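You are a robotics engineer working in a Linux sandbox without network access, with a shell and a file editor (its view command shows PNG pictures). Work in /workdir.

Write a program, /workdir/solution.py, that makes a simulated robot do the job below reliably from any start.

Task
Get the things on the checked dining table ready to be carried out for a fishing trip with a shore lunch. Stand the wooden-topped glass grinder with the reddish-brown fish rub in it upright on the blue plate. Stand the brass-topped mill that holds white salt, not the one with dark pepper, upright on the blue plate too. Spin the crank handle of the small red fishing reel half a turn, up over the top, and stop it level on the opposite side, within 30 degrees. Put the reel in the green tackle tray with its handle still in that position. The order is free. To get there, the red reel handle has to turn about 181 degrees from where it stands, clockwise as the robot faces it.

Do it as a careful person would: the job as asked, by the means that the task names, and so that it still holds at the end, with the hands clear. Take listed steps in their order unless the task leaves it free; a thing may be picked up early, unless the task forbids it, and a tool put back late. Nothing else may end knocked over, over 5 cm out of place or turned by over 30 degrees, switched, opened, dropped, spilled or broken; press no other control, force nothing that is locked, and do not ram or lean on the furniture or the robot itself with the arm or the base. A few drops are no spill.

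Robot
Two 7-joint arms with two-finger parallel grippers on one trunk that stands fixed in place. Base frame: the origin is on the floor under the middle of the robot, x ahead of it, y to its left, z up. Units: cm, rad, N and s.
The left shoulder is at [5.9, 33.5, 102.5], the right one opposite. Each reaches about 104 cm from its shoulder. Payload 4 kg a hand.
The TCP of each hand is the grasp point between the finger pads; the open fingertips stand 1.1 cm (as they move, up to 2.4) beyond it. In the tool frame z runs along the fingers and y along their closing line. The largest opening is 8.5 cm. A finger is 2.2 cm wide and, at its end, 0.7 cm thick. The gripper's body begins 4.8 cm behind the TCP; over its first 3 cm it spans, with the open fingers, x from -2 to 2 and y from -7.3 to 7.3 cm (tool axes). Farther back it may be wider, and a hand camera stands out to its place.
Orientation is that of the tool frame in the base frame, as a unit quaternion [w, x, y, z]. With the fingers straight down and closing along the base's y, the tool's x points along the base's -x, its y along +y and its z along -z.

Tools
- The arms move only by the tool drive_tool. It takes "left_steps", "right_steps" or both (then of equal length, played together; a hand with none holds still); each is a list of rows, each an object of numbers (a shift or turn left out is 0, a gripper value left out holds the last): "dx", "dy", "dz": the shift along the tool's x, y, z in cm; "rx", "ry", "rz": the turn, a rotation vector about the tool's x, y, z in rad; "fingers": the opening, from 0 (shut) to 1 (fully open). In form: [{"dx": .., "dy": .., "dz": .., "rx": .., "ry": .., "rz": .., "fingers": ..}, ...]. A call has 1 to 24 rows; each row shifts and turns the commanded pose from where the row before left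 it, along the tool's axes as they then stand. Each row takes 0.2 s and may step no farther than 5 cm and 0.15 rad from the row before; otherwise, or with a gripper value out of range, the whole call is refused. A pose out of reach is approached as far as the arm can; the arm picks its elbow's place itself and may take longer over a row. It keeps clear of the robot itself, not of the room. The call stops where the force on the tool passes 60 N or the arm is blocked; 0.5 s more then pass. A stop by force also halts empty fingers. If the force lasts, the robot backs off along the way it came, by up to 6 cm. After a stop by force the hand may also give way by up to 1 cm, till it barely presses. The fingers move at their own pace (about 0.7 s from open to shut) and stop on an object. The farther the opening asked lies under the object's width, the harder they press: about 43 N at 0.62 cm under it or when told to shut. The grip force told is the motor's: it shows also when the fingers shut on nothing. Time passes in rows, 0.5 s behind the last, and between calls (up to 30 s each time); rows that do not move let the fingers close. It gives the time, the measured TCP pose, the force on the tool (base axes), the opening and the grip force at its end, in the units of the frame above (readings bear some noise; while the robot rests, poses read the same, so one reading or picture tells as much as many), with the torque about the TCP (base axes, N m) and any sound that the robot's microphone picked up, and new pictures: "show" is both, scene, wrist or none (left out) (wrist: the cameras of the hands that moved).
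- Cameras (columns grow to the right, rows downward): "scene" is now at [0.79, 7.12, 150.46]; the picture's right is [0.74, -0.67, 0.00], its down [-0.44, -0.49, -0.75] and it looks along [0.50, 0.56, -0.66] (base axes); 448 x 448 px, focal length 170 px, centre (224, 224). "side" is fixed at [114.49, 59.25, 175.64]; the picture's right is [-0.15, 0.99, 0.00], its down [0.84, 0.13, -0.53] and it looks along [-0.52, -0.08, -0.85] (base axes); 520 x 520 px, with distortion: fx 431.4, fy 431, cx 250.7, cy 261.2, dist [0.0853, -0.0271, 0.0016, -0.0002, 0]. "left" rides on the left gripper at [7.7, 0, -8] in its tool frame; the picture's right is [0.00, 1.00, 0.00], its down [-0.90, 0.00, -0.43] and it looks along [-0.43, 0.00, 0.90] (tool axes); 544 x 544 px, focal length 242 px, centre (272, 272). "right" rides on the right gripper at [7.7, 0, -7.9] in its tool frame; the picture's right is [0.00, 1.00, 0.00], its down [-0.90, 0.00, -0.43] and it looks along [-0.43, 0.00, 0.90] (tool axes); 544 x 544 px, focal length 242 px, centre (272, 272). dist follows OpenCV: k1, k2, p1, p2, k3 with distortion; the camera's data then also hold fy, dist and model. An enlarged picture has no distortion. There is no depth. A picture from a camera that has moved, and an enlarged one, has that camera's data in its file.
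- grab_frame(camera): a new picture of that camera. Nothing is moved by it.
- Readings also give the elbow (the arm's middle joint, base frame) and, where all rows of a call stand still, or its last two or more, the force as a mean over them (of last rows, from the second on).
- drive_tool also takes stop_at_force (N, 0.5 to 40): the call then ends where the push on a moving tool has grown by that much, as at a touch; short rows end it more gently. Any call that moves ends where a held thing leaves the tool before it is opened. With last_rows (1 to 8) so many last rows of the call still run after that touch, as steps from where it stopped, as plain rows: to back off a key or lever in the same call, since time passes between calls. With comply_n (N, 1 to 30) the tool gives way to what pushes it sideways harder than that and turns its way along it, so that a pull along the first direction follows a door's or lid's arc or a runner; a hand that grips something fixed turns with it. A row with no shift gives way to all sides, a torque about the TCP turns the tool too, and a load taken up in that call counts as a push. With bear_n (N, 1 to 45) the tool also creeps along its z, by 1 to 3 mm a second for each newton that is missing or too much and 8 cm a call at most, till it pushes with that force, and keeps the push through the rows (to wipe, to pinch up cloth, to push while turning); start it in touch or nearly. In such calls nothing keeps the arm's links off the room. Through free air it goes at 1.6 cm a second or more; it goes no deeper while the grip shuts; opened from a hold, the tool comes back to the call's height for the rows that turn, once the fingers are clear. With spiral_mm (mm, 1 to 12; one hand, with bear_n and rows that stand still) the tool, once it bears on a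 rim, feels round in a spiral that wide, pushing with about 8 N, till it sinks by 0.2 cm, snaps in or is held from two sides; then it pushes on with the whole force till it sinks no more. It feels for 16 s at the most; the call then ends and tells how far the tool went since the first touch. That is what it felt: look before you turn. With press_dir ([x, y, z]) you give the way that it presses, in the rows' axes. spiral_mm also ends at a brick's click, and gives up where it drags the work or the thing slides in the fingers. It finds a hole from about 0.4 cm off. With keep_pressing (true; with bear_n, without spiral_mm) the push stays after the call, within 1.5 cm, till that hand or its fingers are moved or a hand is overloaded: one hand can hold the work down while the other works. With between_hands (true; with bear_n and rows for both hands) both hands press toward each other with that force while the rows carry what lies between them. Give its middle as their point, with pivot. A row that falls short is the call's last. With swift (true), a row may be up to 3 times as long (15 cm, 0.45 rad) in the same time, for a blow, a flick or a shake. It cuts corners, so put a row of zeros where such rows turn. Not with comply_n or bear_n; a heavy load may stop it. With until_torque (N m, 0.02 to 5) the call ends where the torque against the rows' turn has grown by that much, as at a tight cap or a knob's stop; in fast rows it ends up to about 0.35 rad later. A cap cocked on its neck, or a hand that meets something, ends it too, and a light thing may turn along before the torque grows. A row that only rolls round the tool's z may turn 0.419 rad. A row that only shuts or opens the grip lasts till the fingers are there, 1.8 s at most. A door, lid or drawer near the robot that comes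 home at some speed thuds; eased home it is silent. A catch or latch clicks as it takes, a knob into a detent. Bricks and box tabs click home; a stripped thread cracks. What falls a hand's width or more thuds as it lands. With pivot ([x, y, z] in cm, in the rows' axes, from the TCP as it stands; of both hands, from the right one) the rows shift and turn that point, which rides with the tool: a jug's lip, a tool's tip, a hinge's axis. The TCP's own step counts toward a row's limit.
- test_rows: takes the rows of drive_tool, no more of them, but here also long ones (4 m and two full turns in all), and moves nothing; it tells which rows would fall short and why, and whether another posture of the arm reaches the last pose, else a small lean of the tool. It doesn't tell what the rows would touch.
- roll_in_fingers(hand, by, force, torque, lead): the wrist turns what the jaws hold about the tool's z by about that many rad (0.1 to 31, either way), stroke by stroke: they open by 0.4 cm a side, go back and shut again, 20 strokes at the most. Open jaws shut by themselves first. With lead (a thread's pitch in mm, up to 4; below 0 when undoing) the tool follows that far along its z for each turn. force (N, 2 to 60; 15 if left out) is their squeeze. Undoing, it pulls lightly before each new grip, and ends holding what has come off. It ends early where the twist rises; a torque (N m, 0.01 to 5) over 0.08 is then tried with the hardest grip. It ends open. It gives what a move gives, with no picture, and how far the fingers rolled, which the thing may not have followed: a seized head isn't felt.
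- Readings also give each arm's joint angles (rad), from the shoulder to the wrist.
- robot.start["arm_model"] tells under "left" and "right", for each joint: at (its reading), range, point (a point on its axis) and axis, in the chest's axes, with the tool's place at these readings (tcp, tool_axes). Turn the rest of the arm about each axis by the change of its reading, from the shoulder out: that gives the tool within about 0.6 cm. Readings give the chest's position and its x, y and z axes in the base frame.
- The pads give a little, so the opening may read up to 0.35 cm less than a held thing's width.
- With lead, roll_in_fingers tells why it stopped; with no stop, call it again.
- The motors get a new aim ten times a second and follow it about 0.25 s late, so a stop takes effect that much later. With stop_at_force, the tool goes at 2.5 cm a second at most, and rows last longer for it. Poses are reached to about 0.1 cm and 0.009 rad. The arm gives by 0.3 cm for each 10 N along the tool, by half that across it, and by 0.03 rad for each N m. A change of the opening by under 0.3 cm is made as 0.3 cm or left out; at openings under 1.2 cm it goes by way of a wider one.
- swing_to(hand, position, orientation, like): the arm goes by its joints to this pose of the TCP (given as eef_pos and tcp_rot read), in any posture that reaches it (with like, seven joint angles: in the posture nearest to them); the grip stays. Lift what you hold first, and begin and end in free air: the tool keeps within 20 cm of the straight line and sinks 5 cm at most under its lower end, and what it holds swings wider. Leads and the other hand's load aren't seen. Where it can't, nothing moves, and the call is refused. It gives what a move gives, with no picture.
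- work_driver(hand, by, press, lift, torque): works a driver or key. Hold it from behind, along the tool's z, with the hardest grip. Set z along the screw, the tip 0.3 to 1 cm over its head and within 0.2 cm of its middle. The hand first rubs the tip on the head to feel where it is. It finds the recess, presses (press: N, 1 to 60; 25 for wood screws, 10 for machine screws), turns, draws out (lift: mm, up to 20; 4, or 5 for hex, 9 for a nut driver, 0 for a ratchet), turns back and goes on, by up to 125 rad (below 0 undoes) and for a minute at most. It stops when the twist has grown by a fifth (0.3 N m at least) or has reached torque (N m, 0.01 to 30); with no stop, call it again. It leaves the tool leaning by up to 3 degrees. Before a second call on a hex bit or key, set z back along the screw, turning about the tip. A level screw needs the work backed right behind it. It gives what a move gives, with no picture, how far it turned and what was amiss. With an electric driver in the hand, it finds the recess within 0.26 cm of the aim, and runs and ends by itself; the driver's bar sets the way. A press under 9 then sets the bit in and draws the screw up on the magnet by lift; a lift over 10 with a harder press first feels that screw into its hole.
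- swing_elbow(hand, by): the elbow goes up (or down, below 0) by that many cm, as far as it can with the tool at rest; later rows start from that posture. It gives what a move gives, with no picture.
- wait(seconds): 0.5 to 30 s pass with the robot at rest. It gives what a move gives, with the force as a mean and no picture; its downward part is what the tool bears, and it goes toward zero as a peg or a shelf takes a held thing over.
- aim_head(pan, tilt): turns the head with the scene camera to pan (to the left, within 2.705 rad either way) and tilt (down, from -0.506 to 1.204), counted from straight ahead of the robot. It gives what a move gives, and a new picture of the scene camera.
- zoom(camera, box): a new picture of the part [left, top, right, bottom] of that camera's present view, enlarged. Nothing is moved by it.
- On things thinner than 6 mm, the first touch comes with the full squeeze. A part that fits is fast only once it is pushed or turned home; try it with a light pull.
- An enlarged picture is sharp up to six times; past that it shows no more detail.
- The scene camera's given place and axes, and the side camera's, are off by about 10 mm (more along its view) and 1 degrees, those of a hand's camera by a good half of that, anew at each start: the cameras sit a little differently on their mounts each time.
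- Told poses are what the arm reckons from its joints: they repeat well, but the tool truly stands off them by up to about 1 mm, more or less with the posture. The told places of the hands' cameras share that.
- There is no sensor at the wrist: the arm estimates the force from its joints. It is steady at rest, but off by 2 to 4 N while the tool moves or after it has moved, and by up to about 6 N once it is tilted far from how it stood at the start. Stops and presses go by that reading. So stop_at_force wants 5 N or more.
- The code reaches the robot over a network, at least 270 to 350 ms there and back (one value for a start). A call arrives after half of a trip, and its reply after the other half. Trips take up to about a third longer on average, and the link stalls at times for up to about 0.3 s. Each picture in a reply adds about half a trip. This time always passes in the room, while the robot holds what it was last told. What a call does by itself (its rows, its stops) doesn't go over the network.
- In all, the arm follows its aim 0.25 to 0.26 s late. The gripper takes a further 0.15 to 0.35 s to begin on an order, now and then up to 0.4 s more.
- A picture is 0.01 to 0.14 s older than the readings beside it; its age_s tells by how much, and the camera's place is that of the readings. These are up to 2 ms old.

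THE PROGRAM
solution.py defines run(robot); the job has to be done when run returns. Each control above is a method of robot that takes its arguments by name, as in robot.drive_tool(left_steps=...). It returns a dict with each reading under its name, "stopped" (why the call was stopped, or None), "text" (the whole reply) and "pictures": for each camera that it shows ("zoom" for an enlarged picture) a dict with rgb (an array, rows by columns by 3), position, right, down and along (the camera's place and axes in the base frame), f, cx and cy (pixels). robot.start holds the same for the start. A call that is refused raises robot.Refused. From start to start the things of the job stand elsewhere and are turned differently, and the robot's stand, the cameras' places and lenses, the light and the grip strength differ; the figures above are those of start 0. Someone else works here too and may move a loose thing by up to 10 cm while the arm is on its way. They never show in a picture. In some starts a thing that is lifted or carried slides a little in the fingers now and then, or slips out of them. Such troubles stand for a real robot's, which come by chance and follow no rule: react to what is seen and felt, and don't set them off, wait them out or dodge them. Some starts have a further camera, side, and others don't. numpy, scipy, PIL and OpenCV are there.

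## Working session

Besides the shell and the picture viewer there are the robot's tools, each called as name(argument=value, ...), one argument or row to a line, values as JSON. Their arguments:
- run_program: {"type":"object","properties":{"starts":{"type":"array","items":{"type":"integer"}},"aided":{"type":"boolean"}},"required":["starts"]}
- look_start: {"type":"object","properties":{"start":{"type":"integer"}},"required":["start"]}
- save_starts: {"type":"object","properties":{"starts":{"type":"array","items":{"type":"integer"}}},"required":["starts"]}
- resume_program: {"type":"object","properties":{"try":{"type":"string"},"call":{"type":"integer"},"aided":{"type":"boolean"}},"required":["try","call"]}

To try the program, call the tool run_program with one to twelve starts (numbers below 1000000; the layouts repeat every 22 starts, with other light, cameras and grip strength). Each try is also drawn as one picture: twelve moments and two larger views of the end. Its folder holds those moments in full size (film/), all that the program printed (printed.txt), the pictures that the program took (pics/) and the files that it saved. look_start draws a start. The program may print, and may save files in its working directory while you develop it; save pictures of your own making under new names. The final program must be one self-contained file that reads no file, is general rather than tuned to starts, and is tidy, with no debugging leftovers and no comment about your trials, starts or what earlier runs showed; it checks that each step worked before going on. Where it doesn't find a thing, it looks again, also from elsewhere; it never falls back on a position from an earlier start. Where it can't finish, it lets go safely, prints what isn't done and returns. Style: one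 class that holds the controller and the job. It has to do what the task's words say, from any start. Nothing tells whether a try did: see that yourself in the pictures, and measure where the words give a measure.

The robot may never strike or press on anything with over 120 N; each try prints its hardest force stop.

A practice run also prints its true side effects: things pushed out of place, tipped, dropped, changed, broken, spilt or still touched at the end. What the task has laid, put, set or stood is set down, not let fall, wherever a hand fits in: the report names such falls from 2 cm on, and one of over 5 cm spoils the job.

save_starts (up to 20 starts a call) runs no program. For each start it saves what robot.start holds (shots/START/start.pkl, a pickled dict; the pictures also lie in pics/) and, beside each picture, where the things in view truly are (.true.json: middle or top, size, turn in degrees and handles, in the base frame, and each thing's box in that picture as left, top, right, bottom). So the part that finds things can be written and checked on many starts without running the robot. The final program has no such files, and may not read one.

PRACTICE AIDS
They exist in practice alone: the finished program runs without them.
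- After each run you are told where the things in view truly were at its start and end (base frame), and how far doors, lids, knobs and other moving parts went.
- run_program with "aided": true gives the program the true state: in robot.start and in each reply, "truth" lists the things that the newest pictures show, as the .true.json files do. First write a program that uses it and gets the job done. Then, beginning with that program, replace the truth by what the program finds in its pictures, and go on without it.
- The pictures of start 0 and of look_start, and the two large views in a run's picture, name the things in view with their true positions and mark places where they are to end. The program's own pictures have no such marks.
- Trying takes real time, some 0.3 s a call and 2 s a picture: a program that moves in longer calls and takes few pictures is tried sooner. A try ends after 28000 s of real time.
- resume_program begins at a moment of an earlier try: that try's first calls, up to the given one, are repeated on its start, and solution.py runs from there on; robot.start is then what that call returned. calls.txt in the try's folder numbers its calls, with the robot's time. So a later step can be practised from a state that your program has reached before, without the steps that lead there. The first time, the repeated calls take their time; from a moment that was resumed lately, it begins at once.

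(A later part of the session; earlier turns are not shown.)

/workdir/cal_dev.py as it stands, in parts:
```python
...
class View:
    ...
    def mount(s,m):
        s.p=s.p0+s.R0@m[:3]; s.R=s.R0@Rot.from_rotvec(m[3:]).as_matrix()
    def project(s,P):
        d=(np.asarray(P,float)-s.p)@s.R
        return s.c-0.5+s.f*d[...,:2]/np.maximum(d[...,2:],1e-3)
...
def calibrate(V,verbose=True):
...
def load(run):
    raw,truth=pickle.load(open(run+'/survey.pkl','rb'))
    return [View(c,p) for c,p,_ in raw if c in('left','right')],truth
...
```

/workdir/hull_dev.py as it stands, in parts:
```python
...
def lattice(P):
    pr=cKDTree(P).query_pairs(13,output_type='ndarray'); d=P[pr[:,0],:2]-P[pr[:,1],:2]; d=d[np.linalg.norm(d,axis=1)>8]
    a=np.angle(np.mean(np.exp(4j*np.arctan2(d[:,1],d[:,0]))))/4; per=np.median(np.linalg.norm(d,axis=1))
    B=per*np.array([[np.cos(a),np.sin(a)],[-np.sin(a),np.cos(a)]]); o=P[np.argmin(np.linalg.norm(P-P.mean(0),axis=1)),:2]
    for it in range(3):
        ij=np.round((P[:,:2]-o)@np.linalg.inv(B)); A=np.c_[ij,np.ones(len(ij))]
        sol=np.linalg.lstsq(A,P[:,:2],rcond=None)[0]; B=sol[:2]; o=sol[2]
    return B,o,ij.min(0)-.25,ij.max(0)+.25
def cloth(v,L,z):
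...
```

run_program(
  starts=[22,27,29,32,33,36,38,41],
  aided=true,
)

```text
start 22: the program ran to its end; ended at 94 s after 52 calls; force stops 0; side effects: none; picture: runs/009_start22/film.png
truly, at the start (base frame, cm): spice grinder middle [55.0, 65.8, 81.8], turned 151.0 degrees; enamel plate middle [21.0, 89.9, 77.1], turned -137.0 degrees; brass salt mill middle [48.5, 91.2, 82.7], turned 37.0 degrees; red reel handle middle [56.3, 49.1, 80.0], turned to 88.9 degrees (shut 0.0, open 360.0); casting reel middle [59.0, 52.8, 79.3], turned -26.0 degrees; sorting tray middle [90.9, 33.0, 77.5], turned -31.0 degrees; pack of napkins middle [64.1, 77.7, 87.4], turned 42.0 degrees; pack of napkins middle [62.8, 79.0, 87.4], turned 42.0 degrees
truly, at the end (base frame, cm): spice grinder middle [55.0, 65.8, 81.8], turned 151.0 degrees; enamel plate middle [21.0, 89.9, 77.1], turned -137.0 degrees; brass salt mill middle [48.5, 91.2, 82.7], turned 37.0 degrees; red reel handle middle [56.3, 49.1, 80.0], turned to 88.9 degrees (shut 0.0, open 360.0); casting reel middle [59.0, 52.8, 79.3], turned -26.0 degrees; sorting tray middle [90.9, 33.0, 77.5], turned -31.0 degrees; crankbait lure middle [105.4, 19.1, 77.1], turned 27.0 degrees; candle glass middle [68.2, 66.1, 79.6], turned 45.0 degrees
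truly, parts that move: red reel handle turns from 0 (shut) to 360 (open) degrees: 88.9 at the start, 88.9 to 88.9 on the way, 88.9 at the end

start 27: the program ran to its end; ended at 103 s after 53 calls; force stops 0; side effects: none; picture: runs/009_start27/film.png
truly, at the start (base frame, cm): spice grinder middle [84.9, 8.2, 81.8], turned -38.0 degrees; enamel plate middle [66.5, 41.4, 77.1], turned -66.0 degrees; brass salt mill middle [98.8, 26.4, 82.7], turned -8.0 degrees; red reel handle middle [81.8, -15.6, 80.0], turned to 88.9 degrees (shut 0.0, open 360.0); casting reel middle [83.0, -11.3, 79.3], turned -5.0 degrees; sorting tray middle [73.2, -28.4, 77.5], turned -6.0 degrees
truly, at the end (base frame, cm): spice grinder middle [84.9, 8.2, 81.8], turned -38.0 degrees; enamel plate middle [66.5, 41.4, 77.1], turned -66.0 degrees; brass salt mill middle [98.8, 26.4, 82.7], turned -8.0 degrees; red reel handle middle [81.8, -15.6, 80.0], turned to 88.9 degrees (shut 0.0, open 360.0); casting reel middle [83.0, -11.3, 79.3], turned -5.0 degrees; sorting tray middle [73.2, -28.4, 77.5], turned -6.0 degrees
truly, parts that move: red reel handle turns from 0 (shut) to 360 (open) degrees: 88.9 at the start, 88.9 to 88.9 on the way, 88.9 at the end

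start 29: the program ran to its end; ended at 109 s after 53 calls; force stops 0; side effects: none; picture: runs/009_start29/film.png
truly, at the start (base frame, cm): spice grinder middle [78.5, 4.2, 81.8], turned 165.0 degrees; enamel plate middle [66.0, 26.2, 77.1], turned 20.0 degrees; brass salt mill middle [98.8, 9.3, 82.7], turned -8.0 degrees; red reel handle middle [64.4, -32.0, 80.0], turned to 88.9 degrees (shut 0.0, open 360.0); casting reel middle [68.5, -33.8, 79.3], turned -103.0 degrees; sorting tray middle [67.3, -59.1, 77.5], turned 94.0 degrees
truly, at the end (base frame, cm): spice grinder middle [78.5, 4.2, 81.8], turned 165.0 degrees; enamel plate middle [66.0, 26.2, 77.1], turned 20.0 degrees; brass salt mill middle [98.8, 9.3, 82.7], turned -8.0 degrees; red reel handle middle [64.4, -32.0, 80.0], turned to 88.9 degrees (shut 0.0, open 360.0); casting reel middle [68.5, -33.8, 79.3], turned -103.0 degrees; sorting tray middle [67.3, -59.1, 77.5], turned 94.0 degrees
truly, parts that move: red reel handle turns from 0 (shut) to 360 (open) degrees: 88.9 at the start, 88.9 to 88.9 on the way, 88.9 at the end

start 32: the program ran to its end; ended at 94 s after 53 calls; force stops 0; side effects: none; picture: runs/009_start32/film.png
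truly, at the start (base frame, cm): spice grinder middle [81.5, 2.3, 81.8], turned 168.0 degrees; enamel plate middle [68.8, 33.9, 77.1], turned -41.0 degrees; brass salt mill middle [98.8, 27.2, 82.7], turned -8.0 degrees; red reel handle middle [61.9, -28.0, 80.0], turned to 90.0 degrees (shut 0.0, open 360.0); casting reel middle [57.4, -27.1, 79.4], turned 90.0 degrees; sorting tray middle [93.8, -30.1, 77.5], turned 76.0 degrees
truly, at the end (base frame, cm): spice grinder middle [81.5, 2.3, 81.8], turned 168.0 degrees; enamel plate middle [68.8, 33.9, 77.1], turned -41.0 degrees; brass salt mill middle [98.8, 27.2, 82.7], turned -8.0 degrees; red reel handle middle [61.9, -28.0, 80.0], turned to 90.0 degrees (shut 0.0, open 360.0); casting reel middle [57.4, -27.1, 79.4], turned 90.0 degrees; sorting tray middle [93.8, -30.1, 77.5], turned 76.0 degrees; crankbait lure middle [88.0, -51.0, 77.1], turned -18.0 degrees; crankbait lure middle [87.9, -57.8, 77.1], turned -22.0 degrees; candle glass middle [95.0, -4.5, 79.6], turned 0.0 degrees; spoon lure middle [99.2, -51.3, 76.4], turned -7.0 degrees; spoon lure middle [99.2, -57.9, 76.4], turned -8.0 degrees
truly, parts that move: red reel handle turns from 0 (shut) to 360 (open) degrees: 90 at the start, 90 to 90 on the way, 90 at the end

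start 33: the program ran to its end; ended at 92 s after 53 calls; force stops 0; side effects: none; picture: runs/009_start33/film.png
truly, at the start (base frame, cm): spice grinder middle [86.7, 12.2, 81.8], turned 76.0 degrees; enamel plate middle [77.2, 47.2, 77.1], turned -63.0 degrees; brass salt mill middle [98.8, 35.8, 82.7], turned -8.0 degrees; red reel handle middle [81.0, -15.6, 80.0], turned to 88.9 degrees (shut 0.0, open 360.0); casting reel middle [85.4, -14.5, 79.3], turned -65.0 degrees; sorting tray middle [94.8, -44.0, 77.5], turned 22.0 degrees
truly, at the end (base frame, cm): spice grinder middle [86.7, 12.2, 81.8], turned 76.0 degrees; enamel plate middle [77.2, 47.2, 77.1], turned -63.0 degrees; brass salt mill middle [98.8, 35.8, 82.7], turned -8.0 degrees; red reel handle middle [81.0, -15.6, 80.0], turned to 88.9 degrees (shut 0.0, open 360.0); casting reel middle [85.4, -14.5, 79.3], turned -65.0 degrees; sorting tray middle [94.8, -44.0, 77.5], turned 22.0 degrees; crankbait lure middle [88.0, -61.0, 77.1], turned -18.0 degrees; crankbait lure middle [87.9, -67.8, 77.1], turned -22.0 degrees; spoon lure middle [99.2, -61.3, 76.4], turned -7.0 degrees; spoon lure middle [99.2, -67.9, 76.4], turned -8.0 degrees
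truly, parts that move: red reel handle turns from 0 (shut) to 360 (open) degrees: 88.9 at the start, 88.9 to 88.9 on the way, 88.9 at the end

start 36: the program ran to its end; ended at 95 s after 53 calls; force stops 0; side effects: none; picture: runs/009_start36/film.png
truly, at the start (base frame, cm): spice grinder middle [83.1, 12.2, 81.8], turned -86.0 degrees; enamel plate middle [63.9, 6.9, 77.1], turned -178.0 degrees; brass salt mill middle [98.8, 16.3, 82.7], turned -8.0 degrees; red reel handle middle [89.6, -15.7, 80.0], turned to 88.9 degrees (shut 0.0, open 360.0); casting reel middle [85.5, -13.9, 79.3], turned 77.0 degrees; sorting tray middle [72.0, -31.8, 77.5], turned 98.0 degrees
truly, at the end (base frame, cm): spice grinder middle [83.1, 12.2, 81.8], turned -86.0 degrees; enamel plate middle [63.9, 6.9, 77.1], turned -178.0 degrees; brass salt mill middle [98.8, 16.3, 82.7], turned -8.0 degrees; red reel handle middle [89.6, -15.7, 80.0], turned to 88.9 degrees (shut 0.0, open 360.0); casting reel middle [85.5, -13.9, 79.3], turned 77.0 degrees; sorting tray middle [72.0, -31.8, 77.5], turned 98.0 degrees
truly, parts that move: red reel handle turns from 0 (shut) to 360 (open) degrees: 88.9 at the start, 88.9 to 88.9 on the way, 88.9 at the end

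start 38: the program ran to its end; ended at 102 s after 53 calls; force stops 0; side effects: none; picture: runs/009_start38/film.png
truly, at the start (base frame, cm): spice grinder middle [90.9, 24.8, 81.8], turned 163.0 degrees; enamel plate middle [65.3, 22.2, 77.1], turned -4.0 degrees; brass salt mill middle [98.8, 13.2, 82.7], turned -8.0 degrees; red reel handle middle [67.9, -3.8, 80.0], turned to 88.9 degrees (shut 0.0, open 360.0); casting reel middle [64.1, -6.3, 79.3], turned 134.0 degrees; sorting tray middle [91.1, -50.6, 77.5], turned -174.0 degrees
truly, at the end (base frame, cm): spice grinder middle [90.9, 24.8, 81.8], turned 163.0 degrees; enamel plate middle [65.3, 22.2, 77.1], turned -4.0 degrees; brass salt mill middle [98.8, 13.2, 82.7], turned -8.0 degrees; red reel handle middle [67.9, -3.8, 80.0], turned to 88.9 degrees (shut 0.0, open 360.0); casting reel middle [64.1, -6.3, 79.3], turned 134.0 degrees; sorting tray middle [91.1, -50.6, 77.5], turned -174.0 degrees; crankbait lure middle [88.0, -66.0, 77.1], turned -18.0 degrees; crankbait lure middle [87.9, -72.8, 77.1], turned -22.0 degrees; spoon lure middle [99.2, -66.3, 76.4], turned -7.0 degrees; candle glass middle [95.0, -18.6, 79.6], turned 0.0 degrees; spoon lure middle [99.2, -72.9, 76.4], turned -8.0 degrees
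truly, parts that move: red reel handle turns from 0 (shut) to 360 (open) degrees: 88.9 at the start, 88.9 to 88.9 on the way, 88.9 at the end

start 41: the program ran to its end; ended at 94 s after 53 calls; force stops 0; side effects: none; picture: runs/009_start41/film.png
truly, at the start (base frame, cm): spice grinder middle [80.4, -3.9, 81.8], turned -92.0 degrees; enamel plate middle [72.1, 32.3, 77.1], turned 115.0 degrees; brass salt mill middle [98.8, 21.9, 82.7], turned -8.0 degrees; red reel handle middle [62.9, -22.1, 80.0], turned to 88.9 degrees (shut 0.0, open 360.0); casting reel middle [61.8, -26.5, 79.3], turned 176.0 degrees; sorting tray middle [65.9, -51.6, 77.5], turned 121.0 degrees
truly, at the end (base frame, cm): spice grinder middle [80.4, -3.9, 81.8], turned -92.0 degrees; enamel plate middle [72.1, 32.3, 77.1], turned 115.0 degrees; brass salt mill middle [98.8, 21.9, 82.7], turned -8.0 degrees; red reel handle middle [62.9, -22.1, 80.0], turned to 88.9 degrees (shut 0.0, open 360.0); casting reel middle [61.8, -26.5, 79.3], turned 176.0 degrees; sorting tray middle [65.9, -51.6, 77.5], turned 121.0 degrees
truly, parts that move: red reel handle turns from 0 (shut) to 360 (open) degrees: 88.9 at the start, 88.9 to 88.9 on the way, 88.9 at the end
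```

```bash
cd /workdir; cat > stats.py <<'E'
from hull_dev import *
import glob
a=np.linspace(0,2*np.pi,20,endpoint=False)
def lathe(prof): return np.concatenate([np.c_[r*np.cos(a),r*np.sin(a),z+0*a] for r,z in prof])
def axle(prof,x=0,z=4): return np.concatenate([np.c_[x+r*np.cos(a),y+0*a,z+r*np.sin(a)] for r,y in prof])
GR=[('top',lathe([(1.9,8.4),(2.35,9.3),(2.4,10.3),(1.9,11.2),(.5,11.7)])),('neck',lathe([(2.2,5.5),(1.9,8.2)])),('content',lathe([(1.9,.4),(1.9,5)]))]
MI=[('dome',lathe([(3.5,5.3),(3.5,5.8),(2.2,6.7),(.7,7.1)])),('body',lathe([(3.1,.7),(3.1,5.2)]))]
MOD={'spice grinder':GR,'salt grinder':GR,'pepper grinder':GR,'brass salt mill':MI,'brass pepper mill':MI,
'casting reel':[('disc',axle([(2.9,-2.8),(2.9,-1.9)],0,3.8)),('disc',axle([(2.9,2.8),(2.9,1.9)],0,3.8)),('spool',axle([(2.3,-1.9),(2.3,1.9)],0,3.8)),('knob',axle([(.35,-4.8),(.72,-6.1),(.35,-6.7)],-2.3)),('hub',axle([(.85,-2.8),(.85,-4.7)]))],
'enamel plate':[('all',lathe([(11,2.1)]))],'sorting tray':[('all',np.array([[11,8,3],[-11,8,3],[11,-8,3],[-11,-8,3.]]))],
'candle glass':[('all',lathe([(3,0),(3.9,3),(3,7)]))],'mill stand':[('all',np.array([[7.5,5,2],[-7.5,5,2],[7.5,-5,2],[-7.5,-5,2.]]))],
'napkin holder':[('all',np.array([[x,y,z] for x in(-9,9) for y in(-4.4,4.4) for z in(0,19)]))]}
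T0={t['name']:t for t in json.load(open('shots/0/pics/000_side.true.json'))['things']} if (json:=__import__('json')) else 0
def full_truth(truth):
    m=truth['brass salt mill']; m0=T0['brass salt mill']; dy=m['yaw']-m0['yaw']; R=Rot.from_euler('z',dy,degrees=True).as_matrix()
    out=dict(truth)
    for n in('salt grinder','pepper grinder','brass pepper mill','candle glass','mill stand','napkin holder'):
        if n not in out: out[n]=dict(T0[n],centre=list(np.array(m['centre'])+R@(np.array(T0[n]['centre'])-m0['centre'])),yaw=T0[n]['yaw']+dy)
    return out
def labels(v,truth):
    parts=[]
    for n,t in truth.items():
        if n in MOD:
            R=Rot.from_euler('z',t['yaw'],degrees=True).as_matrix(); p=np.r_[t['centre'][:2],t['foot_top_z'][0]]
            for k,P in MOD[n]:
                P=p+P@R.T
                if ((P-v.p)@v.R[:,2]).min()>3: parts.append((np.linalg.norm(P.mean(0)-v.p)+(50 if n in('mill stand','enamel plate','sorting tray') else 0),n+' '+k,v.project(P)))
    lab=np.zeros(v.rgb.shape[:2],np.uint8); names={}
    for d,n,uv in sorted(parts,key=lambda x:-x[0]):
        i=names.setdefault(n,len(names)+1); cv2.fillConvexPoly(lab,cv2.convexHull(np.round(uv).astype(np.int32)),i)
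    return lab,names
if __name__=='__main__':
    S={}; 
    for run in sorted(glob.glob('runs/009_*')):
        V,truth=load(run); truth=full_truth(truth); x,P=calibrate(V,False); L=lattice(P); M={'left':x[:6],'right':x[6:12]}
        for n,h,pic,pose,tr in pickle.load(open(run+'/close.pkl','rb')):
            v=View(h,pic); v.mount(M[h]); V.append(v)
        W=[]
        for v in V:
            k,on,sure=cloth(v,L,x[-1]); on[315:]=False
            lab,names=labels(v,truth); lab[315:]=0; free=cv2.dilate(lab,np.ones((9,9)))==0
            f=cv2.GaussianBlur(v.rgb.astype(np.float32),(0,0),0.7)+6
            w=np.median(f[(k==0)&on&sure&free],0); W.append(w); f=np.log(f/w)
            F=np.stack([f[...,0]-f[...,1],f[...,2]-f[...,1],f[...,1]],-1)
            for n,i in names.items():
                m=cv2.erode((lab==i).astype(np.uint8),np.ones((3,3)))>0
                if m.sum()>5: S.setdefault(n,[]).append(F[m][np.random.randint(m.sum(),size=100)])
            for i,n in enumerate(('cream','mauve','blue')):
                m=(k==i)&on&sure&free; S.setdefault('~'+n,[]).append(F[m][np.random.randint(m.sum(),size=200)])
        print(run,round(x[-1],2),np.round(np.min(W,0)),np.round(np.max(W,0)))
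    for n in sorted(S):
        F=np.concatenate(S[n]); q=np.percentile(F,[3,20,50,80,97],axis=0)
        print('%-26s'%n,' | '.join(' '.join('%5.2f'%u for u in q[:,j]) for j in range(3)))
    pickle.dump(S,open('v/stats.pkl','wb'))
E
python3 stats.py
```

```text
runs/009_start22 76.14 [188. 144. 120.] [260. 217. 179.]
runs/009_start27 76.02 [198. 154. 127.] [256. 212. 174.]
runs/009_start29 76.02 [224. 174. 138.] [257. 205. 167.]
runs/009_start32 76.04 [196. 148. 118.] [261. 221. 177.]
runs/009_start33 75.98 [211. 167. 144.] [260. 258. 211.]
runs/009_start36 76.07 [208. 161. 128.] [259. 214. 175.]
runs/009_start38 75.99 [215. 161. 128.] [260. 218. 183.]
runs/009_start41 76.02 [224. 176. 147.] [261. 258. 216.]
brass pepper mill body     -0.07  0.01  0.12  0.23  0.38 | -0.49 -0.21 -0.01  0.06  0.13 | -1.76 -1.50 -1.25 -1.01 -0.62
brass pepper mill dome     -0.04  0.18  0.35  0.53  0.63 | -1.59 -1.27 -0.87 -0.45 -0.01 | -1.46 -1.24 -0.97 -0.67 -0.01
brass salt mill body       -0.10 -0.04  0.02  0.09  0.24 | -0.19 -0.04  0.00  0.07  0.15 | -1.25 -0.95 -0.76 -0.56 -0.37
brass salt mill dome       -0.05  0.19  0.38  0.54  0.65 | -1.58 -1.29 -0.92 -0.53 -0.10 | -1.52 -1.28 -1.03 -0.70 -0.01
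candle glass all            0.16  0.45  0.91  1.32  1.81 | -0.37 -0.17  0.01  0.14  0.41 | -2.49 -1.92 -1.52 -1.04 -0.49
casting reel disc           0.29  0.87  1.42  1.82  2.18 | -0.38 -0.15  0.01  0.13  0.46 | -2.99 -2.52 -2.04 -1.45 -0.58
casting reel hub           -0.16  0.00  0.17  0.42  1.34 | -0.37 -0.13  0.03  0.13  0.26 | -2.33 -1.30 -0.84 -0.39  0.02
casting reel knob           0.03  0.21  0.31  0.39  0.49 | -0.45 -0.35 -0.25 -0.06  0.14 | -1.33 -1.06 -0.78 -0.55 -0.24
casting reel spool         -0.17 -0.10 -0.03  0.07  0.23 | -0.06  0.02  0.08  0.13  0.18 | -1.17 -0.81 -0.54 -0.01  0.23
enamel plate all           -0.49 -0.41 -0.28 -0.11  0.11 |  0.36  0.53  0.64  0.69  0.74 | -1.23 -1.06 -0.94 -0.82 -0.37
mill stand all              0.19  0.47  0.70  0.83  1.03 | -0.84 -0.53 -0.34 -0.14  0.17 | -2.53 -2.09 -1.86 -1.53 -1.08
napkin holder all          -0.42 -0.10  0.00  0.18  0.53 | -0.34 -0.07  0.05  0.16  0.69 | -2.27 -1.37 -0.70 -0.04  0.24
pepper grinder content      0.01  0.07  0.12  0.20  0.37 | -0.27 -0.09  0.03  0.12  0.23 | -1.87 -1.70 -1.52 -1.27 -0.86
pepper grinder neck        -0.13 -0.03  0.08  0.14  0.19 | -0.22 -0.15 -0.06  0.05  0.24 | -1.42 -1.16 -0.97 -0.71 -0.08
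pepper grinder top          0.01  0.18  0.26  0.31  0.39 | -0.53 -0.40 -0.31 -0.13  0.11 | -1.72 -1.40 -1.02 -0.68 -0.38
salt grinder content       -0.04  0.01  0.05  0.10  0.17 | -0.04 -0.01  0.02  0.05  0.10 | -1.37 -1.17 -1.02 -0.87 -0.60
salt grinder neck          -0.09 -0.06 -0.03  0.01  0.10 | -0.03  0.01  0.03  0.06  0.13 | -1.27 -0.92 -0.60 -0.44 -0.28
salt grinder top           -0.00  0.07  0.14  0.20  0.27 | -0.29 -0.26 -0.21 -0.13  0.06 | -1.16 -1.00 -0.82 -0.47 -0.01
sorting tray all           -0.91 -0.74 -0.57 -0.43 -0.28 | -0.77 -0.55 -0.44 -0.34 -0.19 | -1.41 -0.89 -0.41 -0.21 -0.05
spice grinder content      -0.09  0.02  0.18  0.32  0.45 | -0.16 -0.09 -0.02  0.07  0.28 | -1.54 -1.30 -1.00 -0.55 -0.01
spice grinder neck         -0.13  0.02  0.18  0.32  0.44 | -0.20 -0.10 -0.01  0.07  0.25 | -1.37 -1.17 -0.98 -0.67 -0.13
spice grinder top           0.06  0.15  0.22  0.28  0.37 | -0.45 -0.40 -0.35 -0.21  0.06 | -1.26 -0.97 -0.65 -0.42 -0.18
~blue                      -0.85 -0.66 -0.50 -0.28  0.02 |  0.07  0.58  0.71  0.77  0.82 | -1.73 -1.13 -0.95 -0.76 -0.39
~cream                     -0.21 -0.10 -0.01  0.05  0.20 | -0.12 -0.04  0.00  0.03  0.11 | -0.92 -0.18  0.00  0.14  0.28
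~mauve                     -0.11 -0.06 -0.03  0.04  0.18 |  0.02  0.12  0.15  0.17  0.21 | -1.07 -0.39 -0.20 -0.06  0.09
```

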